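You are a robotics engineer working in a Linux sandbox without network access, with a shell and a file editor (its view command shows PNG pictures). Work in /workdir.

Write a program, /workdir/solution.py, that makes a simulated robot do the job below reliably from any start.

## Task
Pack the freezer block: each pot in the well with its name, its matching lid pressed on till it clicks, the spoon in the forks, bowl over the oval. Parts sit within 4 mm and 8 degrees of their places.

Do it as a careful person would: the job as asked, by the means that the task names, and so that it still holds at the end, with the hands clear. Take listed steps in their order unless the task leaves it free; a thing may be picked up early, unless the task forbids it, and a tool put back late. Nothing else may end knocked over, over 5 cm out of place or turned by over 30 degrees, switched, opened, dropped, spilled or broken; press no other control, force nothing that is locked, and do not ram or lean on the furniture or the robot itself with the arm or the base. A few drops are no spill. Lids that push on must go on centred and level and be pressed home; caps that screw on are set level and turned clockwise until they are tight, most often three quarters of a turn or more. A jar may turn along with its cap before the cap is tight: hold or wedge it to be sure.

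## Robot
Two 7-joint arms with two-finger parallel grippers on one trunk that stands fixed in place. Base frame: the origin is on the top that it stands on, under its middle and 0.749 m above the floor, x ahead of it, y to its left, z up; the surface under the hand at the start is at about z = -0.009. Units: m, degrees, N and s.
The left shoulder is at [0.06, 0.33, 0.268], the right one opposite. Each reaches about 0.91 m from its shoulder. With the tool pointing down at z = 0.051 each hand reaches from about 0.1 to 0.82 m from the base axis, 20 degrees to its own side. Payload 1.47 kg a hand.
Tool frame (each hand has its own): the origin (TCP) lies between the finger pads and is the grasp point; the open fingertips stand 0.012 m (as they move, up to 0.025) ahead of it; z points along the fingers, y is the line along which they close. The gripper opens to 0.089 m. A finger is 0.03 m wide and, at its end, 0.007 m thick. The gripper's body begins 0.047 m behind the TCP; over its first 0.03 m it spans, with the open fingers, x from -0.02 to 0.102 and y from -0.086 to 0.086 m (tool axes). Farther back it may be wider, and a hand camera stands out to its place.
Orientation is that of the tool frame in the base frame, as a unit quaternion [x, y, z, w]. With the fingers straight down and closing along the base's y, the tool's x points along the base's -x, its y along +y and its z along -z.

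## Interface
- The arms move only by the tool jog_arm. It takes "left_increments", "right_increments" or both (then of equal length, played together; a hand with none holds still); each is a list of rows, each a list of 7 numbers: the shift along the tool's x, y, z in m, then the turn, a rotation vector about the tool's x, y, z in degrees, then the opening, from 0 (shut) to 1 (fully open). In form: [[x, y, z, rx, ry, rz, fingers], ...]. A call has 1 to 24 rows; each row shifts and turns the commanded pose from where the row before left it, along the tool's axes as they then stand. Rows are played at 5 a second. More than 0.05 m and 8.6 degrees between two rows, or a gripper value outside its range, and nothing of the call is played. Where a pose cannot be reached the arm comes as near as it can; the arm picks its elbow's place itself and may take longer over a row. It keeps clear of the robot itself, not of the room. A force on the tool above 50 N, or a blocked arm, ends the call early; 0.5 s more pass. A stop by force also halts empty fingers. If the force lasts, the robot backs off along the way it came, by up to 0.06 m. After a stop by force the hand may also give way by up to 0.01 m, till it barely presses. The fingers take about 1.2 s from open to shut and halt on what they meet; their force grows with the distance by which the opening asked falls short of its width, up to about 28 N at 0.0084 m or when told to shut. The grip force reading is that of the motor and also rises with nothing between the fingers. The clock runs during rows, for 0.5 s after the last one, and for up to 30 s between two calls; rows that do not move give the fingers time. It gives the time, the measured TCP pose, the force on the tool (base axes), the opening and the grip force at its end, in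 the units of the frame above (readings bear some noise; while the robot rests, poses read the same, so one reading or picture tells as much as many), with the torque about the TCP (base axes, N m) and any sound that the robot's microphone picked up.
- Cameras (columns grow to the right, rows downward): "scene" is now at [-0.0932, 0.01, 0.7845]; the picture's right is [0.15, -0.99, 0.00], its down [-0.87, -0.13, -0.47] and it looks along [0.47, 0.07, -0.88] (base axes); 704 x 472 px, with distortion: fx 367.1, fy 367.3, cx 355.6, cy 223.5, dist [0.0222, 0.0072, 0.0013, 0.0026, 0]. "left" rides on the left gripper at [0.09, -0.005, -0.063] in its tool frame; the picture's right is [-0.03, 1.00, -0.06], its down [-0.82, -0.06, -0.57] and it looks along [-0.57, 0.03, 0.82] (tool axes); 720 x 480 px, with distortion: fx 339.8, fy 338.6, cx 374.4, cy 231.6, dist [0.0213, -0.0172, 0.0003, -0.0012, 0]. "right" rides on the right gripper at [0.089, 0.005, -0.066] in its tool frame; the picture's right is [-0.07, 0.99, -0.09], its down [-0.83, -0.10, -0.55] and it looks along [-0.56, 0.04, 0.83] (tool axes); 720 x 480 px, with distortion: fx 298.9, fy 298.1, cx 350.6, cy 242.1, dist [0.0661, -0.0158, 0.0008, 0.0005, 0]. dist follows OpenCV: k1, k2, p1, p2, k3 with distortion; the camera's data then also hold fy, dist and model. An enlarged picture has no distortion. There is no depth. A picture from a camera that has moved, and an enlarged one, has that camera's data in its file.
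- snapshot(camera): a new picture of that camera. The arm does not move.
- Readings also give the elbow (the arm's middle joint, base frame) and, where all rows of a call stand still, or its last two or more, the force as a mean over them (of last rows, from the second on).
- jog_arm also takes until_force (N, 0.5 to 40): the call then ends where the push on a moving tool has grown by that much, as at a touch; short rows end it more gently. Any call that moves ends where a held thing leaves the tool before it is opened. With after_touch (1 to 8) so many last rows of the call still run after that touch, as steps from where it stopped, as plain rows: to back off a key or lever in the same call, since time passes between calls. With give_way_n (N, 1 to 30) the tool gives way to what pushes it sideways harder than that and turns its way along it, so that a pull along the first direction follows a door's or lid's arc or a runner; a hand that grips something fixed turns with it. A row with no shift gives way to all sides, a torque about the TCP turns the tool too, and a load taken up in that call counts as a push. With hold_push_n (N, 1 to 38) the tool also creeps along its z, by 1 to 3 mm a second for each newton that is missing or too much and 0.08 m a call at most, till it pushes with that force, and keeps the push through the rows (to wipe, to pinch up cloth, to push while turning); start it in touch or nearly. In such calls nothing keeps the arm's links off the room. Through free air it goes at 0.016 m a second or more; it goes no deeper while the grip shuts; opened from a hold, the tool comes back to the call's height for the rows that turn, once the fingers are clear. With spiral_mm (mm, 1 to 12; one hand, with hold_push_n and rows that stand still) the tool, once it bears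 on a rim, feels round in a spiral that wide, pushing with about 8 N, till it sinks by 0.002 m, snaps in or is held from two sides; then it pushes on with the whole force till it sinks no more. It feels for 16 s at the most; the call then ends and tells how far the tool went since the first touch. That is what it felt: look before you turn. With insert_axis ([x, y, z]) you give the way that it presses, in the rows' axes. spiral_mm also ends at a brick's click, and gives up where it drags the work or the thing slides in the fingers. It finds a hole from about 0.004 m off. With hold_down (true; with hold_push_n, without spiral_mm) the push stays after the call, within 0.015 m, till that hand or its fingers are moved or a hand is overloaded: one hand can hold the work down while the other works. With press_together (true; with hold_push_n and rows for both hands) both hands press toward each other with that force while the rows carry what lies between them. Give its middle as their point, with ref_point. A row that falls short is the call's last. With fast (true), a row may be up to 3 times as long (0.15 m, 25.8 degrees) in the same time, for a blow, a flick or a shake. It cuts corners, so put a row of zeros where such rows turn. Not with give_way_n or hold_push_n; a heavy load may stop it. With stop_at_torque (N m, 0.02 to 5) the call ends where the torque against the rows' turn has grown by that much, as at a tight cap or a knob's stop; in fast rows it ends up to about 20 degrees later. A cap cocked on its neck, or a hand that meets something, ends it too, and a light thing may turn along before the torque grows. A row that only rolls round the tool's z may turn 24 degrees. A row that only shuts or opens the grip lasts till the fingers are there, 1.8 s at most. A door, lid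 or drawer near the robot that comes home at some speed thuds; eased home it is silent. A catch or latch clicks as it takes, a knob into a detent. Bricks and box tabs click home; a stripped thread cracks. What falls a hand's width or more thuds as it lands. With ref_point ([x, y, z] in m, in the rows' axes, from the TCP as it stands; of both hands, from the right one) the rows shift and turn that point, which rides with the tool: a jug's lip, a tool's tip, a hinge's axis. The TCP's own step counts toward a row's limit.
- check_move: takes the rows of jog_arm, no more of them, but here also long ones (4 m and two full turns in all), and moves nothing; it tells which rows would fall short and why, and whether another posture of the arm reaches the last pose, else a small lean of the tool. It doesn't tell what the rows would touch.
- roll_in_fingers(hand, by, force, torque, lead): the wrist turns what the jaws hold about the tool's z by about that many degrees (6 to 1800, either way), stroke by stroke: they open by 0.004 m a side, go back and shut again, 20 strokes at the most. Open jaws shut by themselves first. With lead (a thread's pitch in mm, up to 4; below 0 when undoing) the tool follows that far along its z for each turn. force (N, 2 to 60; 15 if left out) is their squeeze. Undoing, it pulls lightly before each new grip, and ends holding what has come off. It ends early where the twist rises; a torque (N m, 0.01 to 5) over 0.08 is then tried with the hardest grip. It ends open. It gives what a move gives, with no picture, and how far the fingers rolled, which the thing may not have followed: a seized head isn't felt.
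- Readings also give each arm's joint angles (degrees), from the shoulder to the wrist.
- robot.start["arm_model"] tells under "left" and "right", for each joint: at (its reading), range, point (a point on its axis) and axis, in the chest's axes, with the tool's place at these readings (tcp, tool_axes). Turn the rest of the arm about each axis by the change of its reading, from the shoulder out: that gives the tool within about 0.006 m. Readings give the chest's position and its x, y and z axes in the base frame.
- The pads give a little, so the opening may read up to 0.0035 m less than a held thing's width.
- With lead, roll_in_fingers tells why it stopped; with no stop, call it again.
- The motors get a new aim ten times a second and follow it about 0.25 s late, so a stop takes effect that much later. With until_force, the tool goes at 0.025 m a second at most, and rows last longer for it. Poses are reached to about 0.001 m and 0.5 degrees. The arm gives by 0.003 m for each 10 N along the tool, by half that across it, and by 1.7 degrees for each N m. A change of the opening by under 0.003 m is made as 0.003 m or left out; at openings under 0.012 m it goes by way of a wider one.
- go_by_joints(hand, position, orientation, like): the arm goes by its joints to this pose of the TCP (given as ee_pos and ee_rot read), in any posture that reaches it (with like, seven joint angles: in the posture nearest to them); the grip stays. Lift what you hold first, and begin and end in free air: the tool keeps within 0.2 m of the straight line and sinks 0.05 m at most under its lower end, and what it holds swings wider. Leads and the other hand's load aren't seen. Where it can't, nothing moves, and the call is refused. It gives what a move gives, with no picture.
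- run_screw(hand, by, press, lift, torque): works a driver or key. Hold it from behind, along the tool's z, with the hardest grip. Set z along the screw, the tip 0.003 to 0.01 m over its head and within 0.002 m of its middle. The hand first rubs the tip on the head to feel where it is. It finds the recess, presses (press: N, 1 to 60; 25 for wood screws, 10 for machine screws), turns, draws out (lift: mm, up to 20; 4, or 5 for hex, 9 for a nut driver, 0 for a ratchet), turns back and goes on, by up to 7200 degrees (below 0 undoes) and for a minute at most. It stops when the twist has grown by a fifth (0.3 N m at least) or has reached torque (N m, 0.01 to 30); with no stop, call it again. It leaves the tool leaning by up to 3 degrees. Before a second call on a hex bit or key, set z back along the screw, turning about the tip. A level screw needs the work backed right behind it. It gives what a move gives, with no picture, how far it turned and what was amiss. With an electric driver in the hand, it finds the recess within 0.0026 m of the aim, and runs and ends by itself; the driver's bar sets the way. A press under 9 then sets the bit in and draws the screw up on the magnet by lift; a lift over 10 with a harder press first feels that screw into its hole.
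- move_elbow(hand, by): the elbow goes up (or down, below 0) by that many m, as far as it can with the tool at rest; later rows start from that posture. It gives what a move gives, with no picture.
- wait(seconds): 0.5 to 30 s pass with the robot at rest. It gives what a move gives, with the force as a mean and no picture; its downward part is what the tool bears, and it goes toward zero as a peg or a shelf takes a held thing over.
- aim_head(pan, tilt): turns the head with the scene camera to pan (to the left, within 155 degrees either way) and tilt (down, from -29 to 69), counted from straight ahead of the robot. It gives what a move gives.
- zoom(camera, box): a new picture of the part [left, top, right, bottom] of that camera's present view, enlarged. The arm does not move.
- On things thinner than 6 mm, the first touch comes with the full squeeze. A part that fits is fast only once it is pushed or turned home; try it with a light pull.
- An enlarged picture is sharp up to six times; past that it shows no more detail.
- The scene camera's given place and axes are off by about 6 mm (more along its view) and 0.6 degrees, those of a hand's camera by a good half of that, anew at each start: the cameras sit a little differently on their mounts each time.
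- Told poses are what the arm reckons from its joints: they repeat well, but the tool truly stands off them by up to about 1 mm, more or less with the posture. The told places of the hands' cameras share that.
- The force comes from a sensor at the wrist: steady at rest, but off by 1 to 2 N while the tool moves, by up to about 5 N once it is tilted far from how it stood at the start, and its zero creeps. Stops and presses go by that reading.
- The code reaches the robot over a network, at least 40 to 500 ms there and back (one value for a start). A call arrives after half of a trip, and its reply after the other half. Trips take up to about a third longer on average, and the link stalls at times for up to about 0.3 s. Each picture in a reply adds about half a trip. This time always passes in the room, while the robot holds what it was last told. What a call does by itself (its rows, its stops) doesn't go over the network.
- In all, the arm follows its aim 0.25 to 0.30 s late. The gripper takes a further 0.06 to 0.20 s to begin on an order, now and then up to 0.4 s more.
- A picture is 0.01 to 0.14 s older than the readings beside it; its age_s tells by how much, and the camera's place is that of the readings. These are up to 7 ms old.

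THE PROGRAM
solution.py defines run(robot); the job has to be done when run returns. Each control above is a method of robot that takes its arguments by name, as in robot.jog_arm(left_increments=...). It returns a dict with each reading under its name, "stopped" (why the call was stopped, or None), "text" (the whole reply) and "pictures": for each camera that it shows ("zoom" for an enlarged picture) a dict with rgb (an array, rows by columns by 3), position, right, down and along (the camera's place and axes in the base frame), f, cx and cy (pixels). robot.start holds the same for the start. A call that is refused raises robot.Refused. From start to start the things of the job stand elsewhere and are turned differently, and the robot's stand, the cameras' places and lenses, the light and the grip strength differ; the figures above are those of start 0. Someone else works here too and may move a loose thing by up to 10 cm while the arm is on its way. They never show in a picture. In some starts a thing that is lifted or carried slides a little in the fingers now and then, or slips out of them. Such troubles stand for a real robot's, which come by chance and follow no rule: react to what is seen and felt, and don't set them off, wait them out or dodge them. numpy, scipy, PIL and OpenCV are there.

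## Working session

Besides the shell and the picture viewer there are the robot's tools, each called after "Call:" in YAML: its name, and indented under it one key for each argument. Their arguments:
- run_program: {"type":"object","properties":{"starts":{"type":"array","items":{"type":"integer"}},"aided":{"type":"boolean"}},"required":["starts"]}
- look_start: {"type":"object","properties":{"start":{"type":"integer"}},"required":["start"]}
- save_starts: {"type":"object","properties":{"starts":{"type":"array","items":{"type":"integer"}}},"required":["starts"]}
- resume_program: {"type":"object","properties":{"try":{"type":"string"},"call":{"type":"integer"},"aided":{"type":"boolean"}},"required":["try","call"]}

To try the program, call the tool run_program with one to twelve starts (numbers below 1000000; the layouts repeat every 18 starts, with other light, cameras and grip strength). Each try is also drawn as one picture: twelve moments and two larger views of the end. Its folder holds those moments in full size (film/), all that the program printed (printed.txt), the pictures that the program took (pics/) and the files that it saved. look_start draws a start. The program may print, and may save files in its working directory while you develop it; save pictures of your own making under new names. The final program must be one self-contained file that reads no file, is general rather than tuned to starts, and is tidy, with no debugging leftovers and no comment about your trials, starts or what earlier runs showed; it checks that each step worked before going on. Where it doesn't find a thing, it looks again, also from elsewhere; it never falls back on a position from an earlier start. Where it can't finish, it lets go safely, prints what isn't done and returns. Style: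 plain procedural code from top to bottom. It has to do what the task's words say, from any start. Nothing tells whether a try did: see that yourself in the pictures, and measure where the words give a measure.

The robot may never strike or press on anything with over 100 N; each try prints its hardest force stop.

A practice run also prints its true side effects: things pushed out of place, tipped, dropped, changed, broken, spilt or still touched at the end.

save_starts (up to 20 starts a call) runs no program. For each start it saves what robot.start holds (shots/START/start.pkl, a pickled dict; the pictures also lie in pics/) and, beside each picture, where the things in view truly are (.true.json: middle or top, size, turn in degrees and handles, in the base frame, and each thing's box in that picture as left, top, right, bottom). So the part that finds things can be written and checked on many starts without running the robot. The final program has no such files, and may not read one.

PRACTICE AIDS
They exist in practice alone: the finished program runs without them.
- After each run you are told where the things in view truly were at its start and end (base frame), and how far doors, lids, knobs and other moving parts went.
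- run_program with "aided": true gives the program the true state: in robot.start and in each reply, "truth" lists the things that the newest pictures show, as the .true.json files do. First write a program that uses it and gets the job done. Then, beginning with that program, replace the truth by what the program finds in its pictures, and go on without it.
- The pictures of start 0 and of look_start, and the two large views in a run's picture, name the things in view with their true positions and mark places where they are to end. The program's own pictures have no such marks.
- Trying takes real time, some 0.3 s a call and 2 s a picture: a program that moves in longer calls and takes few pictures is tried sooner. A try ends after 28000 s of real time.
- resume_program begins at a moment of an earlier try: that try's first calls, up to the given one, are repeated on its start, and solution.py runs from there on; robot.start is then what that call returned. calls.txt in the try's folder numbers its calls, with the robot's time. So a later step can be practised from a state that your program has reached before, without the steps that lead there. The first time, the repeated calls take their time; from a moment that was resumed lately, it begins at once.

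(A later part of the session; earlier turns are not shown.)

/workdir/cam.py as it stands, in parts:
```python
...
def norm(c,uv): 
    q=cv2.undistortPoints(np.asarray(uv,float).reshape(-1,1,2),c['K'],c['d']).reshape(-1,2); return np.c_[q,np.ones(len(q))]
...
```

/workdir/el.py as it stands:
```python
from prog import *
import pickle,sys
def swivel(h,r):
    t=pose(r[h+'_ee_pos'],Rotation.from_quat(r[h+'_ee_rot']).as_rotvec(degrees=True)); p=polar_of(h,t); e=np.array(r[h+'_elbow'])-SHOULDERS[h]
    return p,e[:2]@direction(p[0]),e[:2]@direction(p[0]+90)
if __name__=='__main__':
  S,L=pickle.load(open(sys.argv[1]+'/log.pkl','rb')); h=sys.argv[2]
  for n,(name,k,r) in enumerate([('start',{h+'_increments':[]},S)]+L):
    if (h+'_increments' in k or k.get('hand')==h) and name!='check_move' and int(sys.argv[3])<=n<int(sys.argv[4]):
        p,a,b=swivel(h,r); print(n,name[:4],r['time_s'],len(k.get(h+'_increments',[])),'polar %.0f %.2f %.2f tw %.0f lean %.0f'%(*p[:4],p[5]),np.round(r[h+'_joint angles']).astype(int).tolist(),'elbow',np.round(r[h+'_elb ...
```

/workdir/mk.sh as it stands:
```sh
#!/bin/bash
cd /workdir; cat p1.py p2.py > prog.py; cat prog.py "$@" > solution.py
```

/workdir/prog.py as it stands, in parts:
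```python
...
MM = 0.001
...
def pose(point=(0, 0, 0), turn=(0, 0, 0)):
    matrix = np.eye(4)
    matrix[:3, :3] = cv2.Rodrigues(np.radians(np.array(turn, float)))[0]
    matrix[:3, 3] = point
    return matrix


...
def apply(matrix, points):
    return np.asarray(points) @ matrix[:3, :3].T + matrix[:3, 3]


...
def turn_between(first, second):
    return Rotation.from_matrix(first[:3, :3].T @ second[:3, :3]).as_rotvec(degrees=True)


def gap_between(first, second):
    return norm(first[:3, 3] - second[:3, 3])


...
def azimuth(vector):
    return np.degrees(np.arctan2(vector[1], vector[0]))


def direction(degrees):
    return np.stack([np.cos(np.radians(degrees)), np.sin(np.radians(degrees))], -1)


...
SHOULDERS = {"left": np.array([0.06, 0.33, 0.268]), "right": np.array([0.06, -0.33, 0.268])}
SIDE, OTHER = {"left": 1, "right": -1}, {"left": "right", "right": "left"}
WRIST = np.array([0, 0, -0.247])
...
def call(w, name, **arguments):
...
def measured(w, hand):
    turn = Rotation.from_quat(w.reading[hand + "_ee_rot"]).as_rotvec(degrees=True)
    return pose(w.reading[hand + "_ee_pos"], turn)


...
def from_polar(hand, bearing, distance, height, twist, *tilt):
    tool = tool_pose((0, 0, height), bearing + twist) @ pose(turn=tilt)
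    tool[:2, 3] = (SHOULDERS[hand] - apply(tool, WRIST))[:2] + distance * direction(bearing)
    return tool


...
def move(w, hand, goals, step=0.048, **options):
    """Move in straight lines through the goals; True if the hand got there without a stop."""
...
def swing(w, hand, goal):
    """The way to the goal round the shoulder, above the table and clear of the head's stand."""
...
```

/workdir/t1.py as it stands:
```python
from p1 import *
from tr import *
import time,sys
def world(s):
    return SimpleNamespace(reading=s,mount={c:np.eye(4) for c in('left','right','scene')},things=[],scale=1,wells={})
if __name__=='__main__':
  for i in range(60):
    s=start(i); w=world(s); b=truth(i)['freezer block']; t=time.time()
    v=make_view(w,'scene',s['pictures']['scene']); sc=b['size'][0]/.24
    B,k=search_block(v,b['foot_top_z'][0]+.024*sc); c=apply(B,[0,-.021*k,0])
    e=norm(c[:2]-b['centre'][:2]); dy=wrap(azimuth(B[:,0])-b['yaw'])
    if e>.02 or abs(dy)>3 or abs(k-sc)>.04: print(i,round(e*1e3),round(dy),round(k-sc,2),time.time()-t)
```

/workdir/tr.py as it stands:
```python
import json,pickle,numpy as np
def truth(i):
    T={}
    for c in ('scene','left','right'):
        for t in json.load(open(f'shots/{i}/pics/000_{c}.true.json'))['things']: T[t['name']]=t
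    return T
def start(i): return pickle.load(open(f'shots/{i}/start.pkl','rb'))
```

View /workdir/v/a.png

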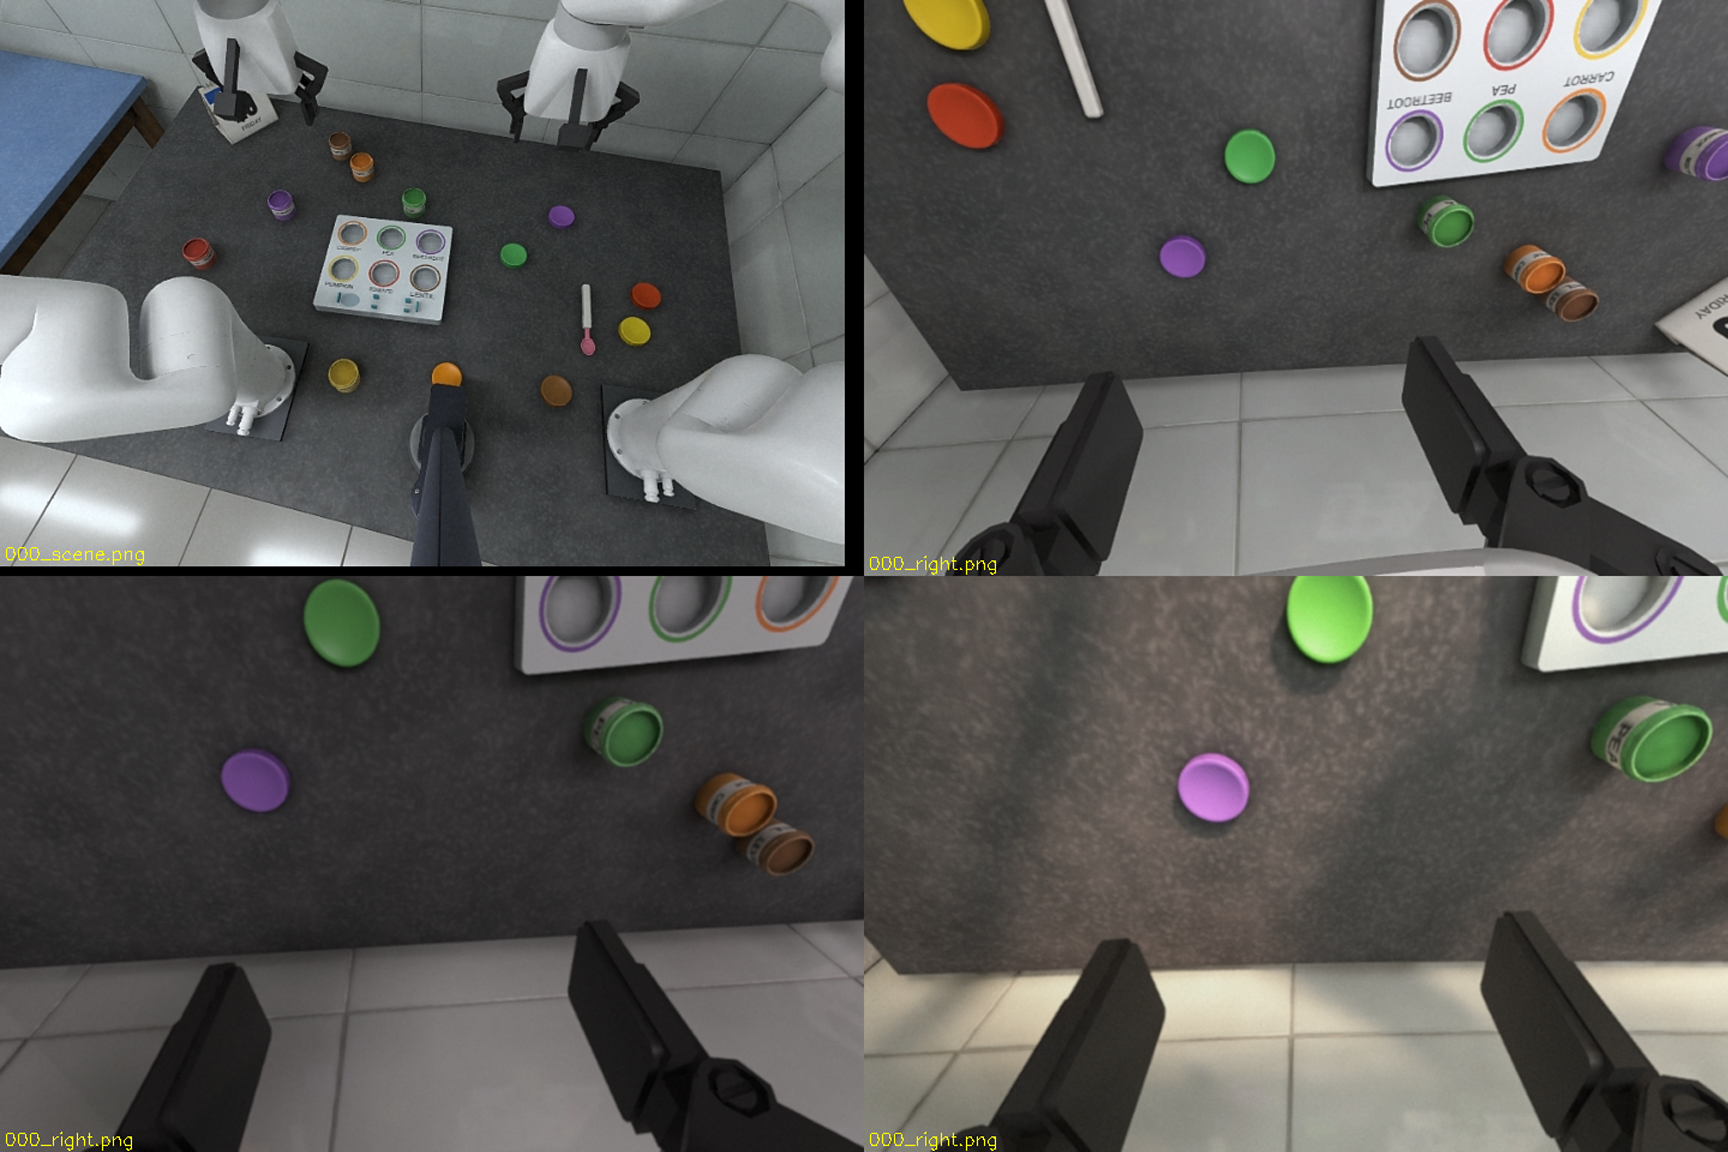

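```bash
cd /workdir && python3 - <<'E'
from prog import *
from tr import *
from t1 import world
s=start(0)
def ray(c,px):
    p=s['pictures'][c]; K=np.array([[p['f'],0,p['cx']],[0,p['fy'],p['cy']],[0,0,1]]); u=cv2.undistortPoints(np.array([[px]],float)/1.2,K,np.array(p['dist']))[0,0]
    d=np.array(p['right'])*u[0]+np.array(p['down'])*u[1]+p['along']; return np.array(p['position']),d/norm(d)
def tri(*R):
    A=sum(np.eye(3)-np.outer(d,d) for o,d in R); return np.linalg.solve(A,sum((np.eye(3)-np.outer(d,d))@o for o,d in R)).round(3)
print('wall corner',tri(ray('scene',(772,145)),ray('right',(6,448))))
print('table corner',tri(ray('scene',(720,170)),ray('right',(96,390))))
for px in ((720,170),(770,560),(200,88),(0,430),(470,560),(62,275)):
    o,d=ray('scene',px); print((o+d*(-.009-o[2])/d[2]).round(3))
E
python3 el.py runs/014_start18 right 0 900 | grep -c . ; grep -n "STOP" runs/014_start18/log.txt | grep -v sank | awk '{print $1}' | tr '\n' ' '; python3 el.py runs/014_start18 right 60 310 | cut -c1-130
```

```text
wall corner [ 0.686 -0.611  0.067]
table corner [ 0.676 -0.548 -0.007]
[ 0.682 -0.551 -0.009]
[-0.077 -0.497 -0.009]
[ 0.77   0.737 -0.009]
[-0.079  0.736 -0.009]
[-0.15  -0.063 -0.009]
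[ 0.207  0.795 -0.009]
124
1:22 3:26 5:30 7:34 9:38 12:43 15:64 31:68 34:70 49:94 52:96 67:120 70:122 85:148 88:150 158:270 162:273 166:276 170:279 174:282 178:285 182:288 186:291 190:294 194:297 198:300 202:303 206:304 209:306 229:344 233:347 237:350 241:353 245:356 249:359 253:362 280:400 284:403 288:407 297:414 301:417 304:419 355:535 361:553 366:563 368:568 377:599 381:602 386:606 392:611 402:620 408:625 414:630 420:635 427:641 437:650 448:660 454:665 458:666 463:676 465:680 467:684 470:689 475:698 477:702 479:706 491:735 498:741 506:748 514:755 522:762 530:769 542:780 558:795 567:803 577:812 587:821 598:831 602:832 607:840 609:844 611:848 614:853 619:859 621:863 623:867 64 jog_ 93.2 15 polar 19 0.35 0.44 tw 43 lean 13 [-99, 34, 139, 107, -19, 87, -20] elbow [ 0.07 -0.46  0.53] side -0.13
68 jog_ 99.7 14 polar 16 0.34 0.45 tw 40 lean 14 [-101, 35, 141, 106, -20, 88, -15] elbow [ 0.07 -0.47  0.53] side -0.14
70 jog_ 102.1 13 polar 16 0.33 0.46 tw 38 lean 14 [-108, 33, 145, 106, -17, 88, -17] elbow [ 0.05 -0.46  0.54] side -0.12
94 jog_ 134.2 13 polar 13 0.32 0.47 tw 33 lean 15 [-110, 34, 146, 104, -19, 90, -11] elbow [ 0.04 -0.46  0.53] side -0.13
96 jog_ 136.6 12 polar 13 0.32 0.48 tw 32 lean 15 [-115, 33, 148, 104, -17, 90, -11] elbow [ 0.03 -0.45  0.54] side -0.11
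120 jog_ 171.3 12 polar 10 0.30 0.49 tw 28 lean 16 [-121, 33, 151, 103, -16, 90, -9] elbow [ 0.02 -0.45  0.54] side -0.11
122 jog_ 173.1 11 polar 4 0.29 0.51 tw 23 lean 17 [-124, 35, 152, 100, -18, 93, -2] elbow [ 0.01 -0.45  0.54] side -0.12
148 jog_ 205.7 9 polar 4 0.29 0.52 tw 21 lean 17 [-125, 35, 152, 99, -19, 94, 0] elbow [ 0.01 -0.45  0.53] side -0.12
150 jog_ 208.2 9 polar 3 0.28 0.52 tw 18 lean 18 [-130, 34, 155, 99, -17, 94, 1] elbow [-0.   -0.44  0.54] side -0.11
176 jog_ 248.3 9 polar -20 0.22 0.60 tw 0 lean 22 [-144, 35, 158, 85, -26, 107, 23] elbow [-0.03 -0.42  0.54] side -0.12
270 jog_ 385.0 15 polar -18 0.22 0.58 tw -1 lean 21 [-148, 37, 160, 90, -24, 104, 22] elbow [-0.04 -0.42  0.53] side -0.12
273 jog_ 388.6 14 polar -17 0.23 0.56 tw -0 lean 20 [-150, 38, 160, 94, -24, 103, 21] elbow [-0.05 -0.42  0.53] side -0.12
276 jog_ 392.3 14 polar -16 0.23 0.55 tw -2 lean 19 [-151, 39, 161, 98, -23, 101, 22] elbow [-0.06 -0.42  0.53] side -0.12
279 jog_ 396.1 13 polar -15 0.23 0.53 tw -3 lean 19 [-152, 40, 161, 102, -23, 100, 23] elbow [-0.07 -0.42  0.52] side -0.12
282 jog_ 399.7 14 polar -15 0.23 0.52 tw -1 lean 18 [-154, 41, 162, 105, -22, 98, 20] elbow [-0.07 -0.41  0.52] side -0.11
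285 jog_ 402.8 13 polar -14 0.24 0.49 tw -7 lean 17 [-151, 43, 160, 110, -24, 97, 27] elbow [-0.08 -0.43  0.52] side -0.13
288 jog_ 406.4 12 polar -14 0.24 0.49 tw -7 lean 17 [-155, 43, 162, 111, -22, 96, 25] elbow [-0.08 -0.41  0.52] side -0.11
291 jog_ 410.2 21 polar -13 0.24 0.48 tw -3 lean 16 [-155, 44, 162, 113, -22, 94, 22] elbow [-0.08 -0.42  0.51] side -0.12
294 jog_ 414.0 17 polar -12 0.24 0.47 tw -1 lean 15 [-155, 44, 162, 115, -21, 93, 19] elbow [-0.09 -0.41  0.51] side -0.11
297 jog_ 417.8 11 polar -12 0.24 0.45 tw -3 lean 14 [-156, 45, 162, 118, -20, 92, 21] elbow [-0.09 -0.41  0.51] side -0.11
300 jog_ 421.7 24 polar -11 0.24 0.44 tw 1 lean 14 [-157, 45, 162, 120, -20, 91, 17] elbow [-0.09 -0.41  0.51] side -0.11
303 jog_ 426.3 22 polar -10 0.25 0.40 tw -23 lean 12 [-158, 47, 163, 127, -23, 91, 40] elbow [-0.1  -0.41  0.51] side -0.11
304 jog_ 429.7 9 polar -11 0.24 0.42 tw -21 lean 14 [-158, 46, 163, 122, -24, 94, 38] elbow [-0.1  -0.41  0.51] side -0.11
306 jog_ 432.3 8 polar -12 0.24 0.45 tw -19 lean 15 [-156, 45, 162, 118, -26, 96, 36] elbow [-0.09 -0.42  0.51] side -0.11
```

```bash
cd /workdir && cat > ik.py <<'E'


UPPER_ARM, FOREARM, WRIST_OFFSET = 0.2977, 0.3512, 0.076
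UPPER_ARM_CRANK, FOREARM_CRANK = 10.16, 12.75


def unit(vector):
    return vector / (norm(vector) + 1e-12)


def angle_about(axis, first, second):
    return azimuth((first @ second, np.linalg.det([axis, first, second])))


def posture(hand, tool):
    """Joint angles, elbow and wrist centre for a tool pose, with the arm in an upright plane."""
    flange, along = apply(tool, WRIST) - SHOULDERS[hand], tool[:3, 2]
    forearm = unit(flange * (1, 1, 0))
    for _ in range(8):
        across = unit(forearm - forearm @ along * along)
        wrist = flange - WRIST_OFFSET * across
        span = np.clip(norm(wrist), 0.1, UPPER_ARM + FOREARM - MM)
        outward, up = unit(wrist * (1, 1, 0)), np.array([0, 0, 1])
        upper = azimuth((wrist[2], wrist @ outward)) - np.degrees(
            np.arccos((UPPER_ARM ** 2 + span ** 2 - FOREARM ** 2) / (2 * UPPER_ARM * span)))
        elbow = UPPER_ARM * direction(upper) @ (up, outward)
        lower = azimuth(np.array([up, outward]) @ (wrist - elbow)) + FOREARM_CRANK
        forearm = direction(lower) @ (up, outward)
    hinge = np.cross(across, along)
    joints = [-SIDE[hand] * azimuth(wrist), upper - UPPER_ARM_CRANK, 0, lower - upper + UPPER_ARM_CRANK,
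              -SIDE[hand] * angle_about(-forearm, hinge, np.cross(up, outward)),
              angle_about(hinge, forearm, along), -SIDE[hand] * angle_about(along, across, tool[:3, 0])]
    return SimpleNamespace(joints=np.array(joints), span=norm(wrist),
                           elbow=SHOULDERS[hand] + elbow, wrist=SHOULDERS[hand] + wrist)
E
cat > t4.py <<'E'
from prog import *
from tr import *
exec(open('ik.py').read())
s=start(0)
def fk(h,q):
    m=s['arm_model'][h]; T=np.eye(4)
    for a,p,ax,x in zip(m['at'],m['point'],m['axis'],q): T=T@pose(p,np.array(ax)*(x-a))@pose(-np.array(p))
    E=pose(m['tcp']); E[:3,:3]=np.array(m['tool_axes']).T
    return pose(s['chest position'])@T@E
if __name__=='__main__':
  rng=np.random.default_rng(0); import time
  for i in range(24):
    h=('left','right')[i%2]; p=(rng.uniform(-90,90),rng.uniform(.2,.68),rng.uniform(.03,.3),rng.uniform(-150,150),0,rng.choice([0,-25,20,45,70]),0)
    t=from_polar(h,*p); t0=time.time(); P=posture(h,t); dt=time.time()-t0; f=fk(h,P.joints)
    print(h,np.round(p,2)[[0,1,2,3,5]],P.joints.round(),round(P.span,2),round(gap_between(t,f)*1e3,1),turn_between(t,f).round(1),round(dt*1e3,2))
E
python3 t4.py
```

```text
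left [ 2.4650e+01  3.3000e-01  4.0000e-02 -1.4504e+02  0.0000e+00] [ -25.   -3.    0.  158.   -0.   26. -145.] 0.25 0.1 [ 0.  0. -0.] 0.61
right [74.3   0.49  0.23 13.09 70.  ] [  79.   27.    0.   97.  150.   16. -154.] 0.52 0.7 [-0.1  0.1 -0. ] 0.4
left [7.8310e+01 5.9000e-01 3.0000e-02 1.0722e+02 2.0000e+01] [-80.  38.   0.  97. -24.  53. 122.] 0.52 0.1 [-0.  0. -0.] 0.37
right [41.34  0.28  0.26 12.44  0.  ] [ 41. -39.   0. 145.  -0.  74. -12.] 0.32 0.1 [ 0.  0. -0.] 0.36
left [-3.6050e+01  4.0000e-01  4.0000e-02 -1.1272e+02  0.0000e+00] [  36.    9.    0.  143.   -0.   28. -113.] 0.33 0.0 [ 0.  0. -0.] 0.36
right [2.6490e+01 5.0000e-01 1.3000e-01 1.4916e+02 4.5000e+01] [  27.   17.    0.  116.   21.   88. -158.] 0.45 0.1 [-0.  0. -0.] 0.35
left [86.55  0.53  0.21 56.53 45.  ] [-92.  20.   0. 106. -61.  39.  95.] 0.49 0.1 [-0.  0. -0.] 0.36
right [-65.68   0.55   0.17 -56.93 -25.  ] [-65.  18.   0. 103.  22.  74.  49.] 0.5 0.2 [ 0. -0. -0.] 0.36
left [ -2.55   0.63   0.28 -42.66  45.  ] [  6.  36.   0.  73.  43.  41. -64.] 0.59 0.2 [ 0.  0. -0.] 0.34
right [-32.06   0.49   0.12 -32.51  20.  ] [-35.  15.   0. 123. -22.  26.  48.] 0.42 0.2 [0. 0. 0.] 0.35
left [  70.25    0.31    0.2  -124.8   -25.  ] [ -76.  -26.    0.  153.  -30.   41. -109.] 0.28 0.0 [-0. -0. -0.] 0.35
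right [  51.68    0.31    0.27 -132.43   70.  ] [ 55. -19.   0. 148. -44. 108. 145.] 0.3 0.2 [-0. -0.  0.] 0.37
left [-29.5    0.27   0.15  88.9   45.  ] [ 21. -25.   0. 163. -61.  53. 123.] 0.23 0.1 [-0.  0. -0.] 0.36
right [-8.0640e+01  3.9000e-01  8.0000e-02 -1.2277e+02 -2.5000e+01] [-73.   6.   0. 141.  50.  25.  86.] 0.34 0.2 [-0. -0. -0.] 0.36
left [ 14.46   0.34   0.21 -90.15  45.  ] [  -9.  -18.    0.  146.   54.   61. -117.] 0.31 0.1 [ 0.  0. -0.] 0.36
right [-24.28   0.25   0.2  128.15  70.  ] [ -26.  -25.    0.  164.   47.   97. -150.] 0.22 0.2 [-0.  0. -0.] 0.36
left [-10.73   0.66   0.16 -22.43  70.  ] [  16.   74.    0.   29.  121.   10. -127.] 0.65 63.4 [ 8.7 11.4  2.5] 0.36
right [89.12  0.66  0.15 77.32 45.  ] [  92.   46.    0.   72.   52.   60. -101.] 0.59 0.1 [ 0.  0. -0.] 0.35
left [ -0.46   0.45   0.24 -25.6  -25.  ] [  0.  -3.   0. 116. -11.  89. -23.] 0.45 0.0 [ 0.  0. -0.] 0.35
right [3.801e+01 6.500e-01 6.000e-02 6.870e+01 4.500e+01] [  42.   54.    0.   74.   60.   48. -105.] 0.59 0.1 [0. 0. 0.] 0.35
left [7.6940e+01 6.6000e-01 3.0000e-02 1.0909e+02 0.0000e+00] [-77.  51.   0.  73.  -0.  56. 109.] 0.59 0.0 [-0.  0. -0.] 0.35
right [ 82.3    0.27   0.29 116.98  70.  ] [  79.  -34.    0.  156.   57.  102. -131.] 0.26 0.2 [-0.  0. -0.] 0.36
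left [5.803e+01 4.300e-01 9.000e-02 9.056e+01 0.000e+00] [-58.   5.   0. 136.  -0.  39.  91.] 0.36 0.1 [-0. -0. -0.] 0.35
right [-42.1    0.46   0.15 129.31  70.  ] [ -43.   20.    0.  123.   46.   95. -153.] 0.42 0.2 [-0.  0. -0.] 0.35
```

```bash
cd /workdir && cat > x7.py <<'E'


def run(robot):
    w=SimpleNamespace(robot=robot,reading=robot.start); w.aim={h:measured(w,h) for h in SHOULDERS}; w.opening=dict.fromkeys(SHOULDERS,1.0)
    f=open('log.txt','w')
    def J(h): return np.round(w.reading[h+'_joint angles']).astype(int)
    def side(h): return round(norm(np.array(w.reading[h+'_elbow'])-posture(h,measured(w,h)).elbow),3)
    def go(h,*p):
        t=from_polar(h,*p[:4],0,p[4],0); q=posture(h,t).joints; t0=w.reading['time_s']
        try: call(w,'go_by_joints',hand=h,position=t[:3,3].tolist(),orientation=Rotation.from_matrix(t[:3,:3]).as_quat().tolist(),like=q.tolist()); w.aim[h]=t
        except robot.Refused as e: print(h,p,q.round(),'REFUSED',str(e)[:60],file=f); return
        print(h,p,J(h),'dev',round(abs(J(h)-q).max()),side(h),round(w.reading['time_s']-t0,1),w.reading['stopped'] or '',file=f)
    def jog(h,*p):
        t=from_polar(h,*p[:4],0,p[4],0); r=move(w,h,swing(w,h,t)); print(' jog',h,p,r,J(h),side(h),file=f)
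        t0=w.reading['time_s']; call(w,'move_elbow',hand=h,by=.2); print('   elbow',J(h),side(h),round(w.reading['time_s']-t0,1),round(gap_between(t,measured(w,h))*1e3,1),file=f)
    w.table=0
    go('left',20,.14,.55,0,35); go('right',-20,.14,.55,0,35)
    rng=np.random.default_rng(1)
    for h in ('right','left'):
        go(OTHER[h],0,.24,.6,0,22)
        for i in range(10): go(h,int(-SIDE[h]*rng.uniform(-10,75)),round(rng.uniform(.22,.5),2),.16,int(rng.uniform(-155,155)),int(rng.choice([0,0,-20,20])))
    go('left',0,.24,.6,0,22); h='right'
    go(h,0,.35,.16,0,0); jog(h,60,.5,.16,0,0); jog(h,20,.25,.16,0,0); jog(h,60,.5,.16,150,0); jog(h,50,.36,.16,-150,0); jog(h,50,.26,.16,100,-20)
    go(h,124,.25,.2,150,0); go(h,0,.24,.6,0,22); go(h,124,.21,.2,150,0); go(h,30,.3,.2,0,0)
    a=w.aim[h]; b=from_polar(h,30,.1,.2,0,0,0,0); r=move(w,h,[b]); print(r,w.reading['text'][:300],measured(w,h)[:3,3],b[:3,3],file=f)
    r=move(w,h,[a]); print(r,measured(w,h)[:3,3],a[:3,3],J(h),file=f); f.close()
E
./mk.sh ik.py x7.py
```

```text
(no output)
```

Call:
run_program:
  starts: [13]
  aided: true

```text
start 13: the program ran to its end; ended at 156 s after 45 calls; force stops 0; side effects: none; picture: runs/015_start13/film.png
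truly, at the start (base frame, m): freezer block middle [0.286, -0.137, 0.015], turned 164.0 degrees; carrot pot middle [0.218, 0.07, 0.02], turned -5.0 degrees; pea pot middle [0.288, 0.046, 0.02], turned -77.0 degrees; beetroot pot middle [-0.002, 0.124, 0.02], turned -166.0 degrees; pumpkin pot middle [0.349, 0.233, 0.02], turned -22.0 degrees; tomato pot middle [0.244, 0.23, 0.02], turned 33.0 degrees; lentil pot middle [0.388, 0.085, 0.02], turned -133.0 degrees; weaning spoon middle [-0.053, -0.441, 0.004], turned 1.0 degrees; orange pot lid middle [-0.051, -0.234, 0.003], turned -76.0 degrees; green pot lid middle [0.324, -0.499, 0.003], turned 34.0 degrees; purple pot lid middle [0.04, -0.131, 0.003], turned 31.0 degrees; red pot lid middle [0.264, -0.352, 0.003], turned -146.0 degrees; brown pot lid middle [0.47, -0.406, 0.003], turned 14.0 degrees
truly, at the end (base frame, m): freezer block middle [0.286, -0.137, 0.015], turned 164.0 degrees; carrot pot middle [0.218, 0.07, 0.02], turned -5.0 degrees; pea pot middle [0.288, 0.046, 0.02], turned -77.0 degrees; beetroot pot middle [-0.002, 0.124, 0.02], turned -166.0 degrees; pumpkin pot middle [0.349, 0.233, 0.02], turned -22.0 degrees; tomato pot middle [0.244, 0.23, 0.02], turned 33.0 degrees; lentil pot middle [0.388, 0.085, 0.02], turned -133.0 degrees; weaning spoon middle [-0.053, -0.441, 0.004], turned 1.0 degrees; orange pot lid middle [-0.051, -0.234, 0.003], turned -76.0 degrees; green pot lid middle [0.324, -0.499, 0.003], turned 34.0 degrees; purple pot lid middle [0.04, -0.131, 0.003], turned 31.0 degrees; red pot lid middle [0.264, -0.352, 0.003], turned -146.0 degrees; brown pot lid middle [0.47, -0.406, 0.003], turned 14.0 degrees
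```

```bash
cd /workdir && cat $(ls -d runs/* | tail -1)/log.txt | cut -c1-220
```

```text
left (20, 0.14, 0.55, 0, 35) [-21 -52   0 116   1  81  -1] dev 1 0.002 3.5 
right (-20, 0.14, 0.55, 0, 35) [ -69  -25   20   84 -156  -88  158] dev 169 0.185 4.6 
left (0, 0.24, 0.6, 0, 22) [  0 -26   0  84   0 100   0] dev 0 0.001 2.2 
right (33, 0.49, 0.16, -110, 20) [ 27   9   4 118 -22  62 121] dev 4 0.003 4.5 
right (16, 0.34, 0.16, 101, 20) [  20  -19   -1  149   24   56 -112] dev 1 0.002 5.4 
right (24, 0.37, 0.16, -146, 20) [ 22 -14   1 142 -12  69 151] dev 1 0.002 6.0 
right (35, 0.31, 0.16, 89, 20) [  40  -25   -1  155   25   52 -102] dev 1 0.003 5.7 
right (15, 0.35, 0.16, -113, 0) [ 12 -18   3 147   1  51 112] dev 3 0.005 5.1 
right (7, 0.29, 0.16, 77, 0) [  8 -32  -1 158  -1  54 -77] dev 1 0.004 4.5 
right (13, 0.36, 0.16, 149, -20) [  12  -11   -2  147  -21   28 -136] dev 3 0.003 2.0 
right (51, 0.37, 0.16, -69, 20) [ 45 -11   2 144 -27  42  85] dev 2 0.003 5.1 
right (3, 0.49, 0.16, 4, 0) [  6   8  -3 119   0  53  -4] dev 3 0.002 2.6 
right (42, 0.44, 0.16, 35, 0) [ 24   0  18 129   0  51 -35] dev 18 0.001 2.4 
right (0, 0.24, 0.6, 0, 22) [  2 -26  -1  84  -1 100   0] dev 2 0.003 2.5 
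left (-67, 0.23, 0.16, 8, 20) [ 65 -42   1 171  -3  31  10] dev 2 0.003 3.4 
left (4, 0.4, 0.16, 109, 0) [ -2  -8  -2 138   0  51 109] dev 2 0.001 2.9 
left (-40, 0.29, 0.16, 105, -20) [ 44 -29   1 158  27  47  92] dev 1 0.004 1.8 
left (-33, 0.43, 0.16, -109, -20) [ 34   0  -5 132 -27  44 -94] dev 5 0.001 4.4 
left (-59, 0.41, 0.16, 89, 20) [ 52  -5   3 136 -26  50 102] dev 4 0.001 4.6 
left (-58, 0.27, 0.16, -129, 0) [  59  -37   -1  161   -1   56 -128] dev 1 0.003 5.4 
left (-62, 0.46, 0.16, 116, 0) [ 56   3   6 125   0  52 116] dev 6 0.001 5.6 
left (-13, 0.22, 0.16, 45, 0) [ 12 -52   1 168   1  63  44] dev 1 0.003 2.2 
left (-51, 0.45, 0.16, -67, 0) [ 46   1   5 127   0  52 -67] dev 5 0.0 3.0 
left (-44, 0.45, 0.16, 143, 0) [ 41   1   3 127   0  51 143] dev 3 0.001 5.0 
left (0, 0.24, 0.6, 0, 22) [  0 -26   0  84   0 100   0] dev 0 0.001 3.6 
right (0, 0.35, 0.16, 0, 0) [  1 -18  -1 147   0  51   0] dev 1 0.002 2.8 
 jog right (60, 0.5, 0.16, 0, 0) True [ 33  11  28 116  -6  54   5] 0.025
   elbow [ 33  11  28 116  -6  54   5] 0.024 0.9 0.8
 jog right (20, 0.25, 0.16, 0, 0) True [ 13 -42   7 164   6  59  -5] 0.025
   elbow [ 13 -42   7 164   6  59  -5] 0.025 0.9 0.7
 jog right (60, 0.5, 0.16, 150, 0) True [  47   10   13  116   -3   54 -148] 0.012
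   elbow [  47   10   13  116   -3   54 -148] 0.011 1.0 0.9
 jog right (50, 0.36, 0.16, -150, 0) True [ 35 -16  15 145   5  51 146] 0.022
   elbow [ 35 -16  15 145   5  51 146] 0.022 0.9 0.7
 jog right (50, 0.26, 0.16, 100, -20) True [ 70 -40 -23 162 -41  60 -76] 0.08
   elbow [ 61 -38 -15 162 -36  56 -81] 0.05 1.1 0.4
right (124, 0.25, 0.2, 150, 0) [ 124  -45    0  159    0   67 -150] dev 0 0.002 2.2 
right (0, 0.24, 0.6, 0, 22) [  0 -26   0  84   0 100   0] dev 0 0.001 3.8 
right (124, 0.21, 0.2, 150, 0) [ 123  -57    1  164    0   73 -150] dev 1 0.004 3.7 
right (30, 0.3, 0.2, 0, 0) [ 29 -33   0 151   0  61  -1] dev 1 0.001 3.8 
False time_s: 153.6
left_ee_pos: [0.393, 0.3298, 0.6001]
left_ee_rot: [0.982, 0.0, 0.19, 0.003]
left_contact_force: [-0.3, 0.2, -0.1]
left_torque: [-0.03, -0.05, -0.02]
left_width: 0.0888
left_grip_force: 0.1
left_joint angles: [0.5, -25.8, -0.3, 84.0, 0.0, 99.9, 0.2]
left_elbow: [-0.0201, 0.331, 0.5549]
 [ 0.1683 -0.2676  0.2006] [ 0.14660254 -0.28        0.2       ]
True [ 0.3191 -0.1806  0.1988] [ 0.31980762 -0.18        0.2       ] [ 28 -32   2 151   1  61   0]
```

```bash
cd /workdir && ls && wc -l p1.py p2.py ik.py dev.py
```

```text
ba.py
ba0.pkl
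cam.py
col.pkl
col.py
dev.py
ed.py
el.py
ik.py
m2.py
mk.sh
mont.py
p1.py
p2.py
pics
prog.py
rp.py
runs
shots
solution.py
start0
t1.py
t2.py
t3.py
t4.py
tr.py
v
w0.pkl
x1.py
x2.py
x3.py
x4.py
x5.py
x6.py
x7.py
xlib.py
  548 p1.py
  704 p2.py
   34 ik.py
   54 dev.py
 1340 total
```

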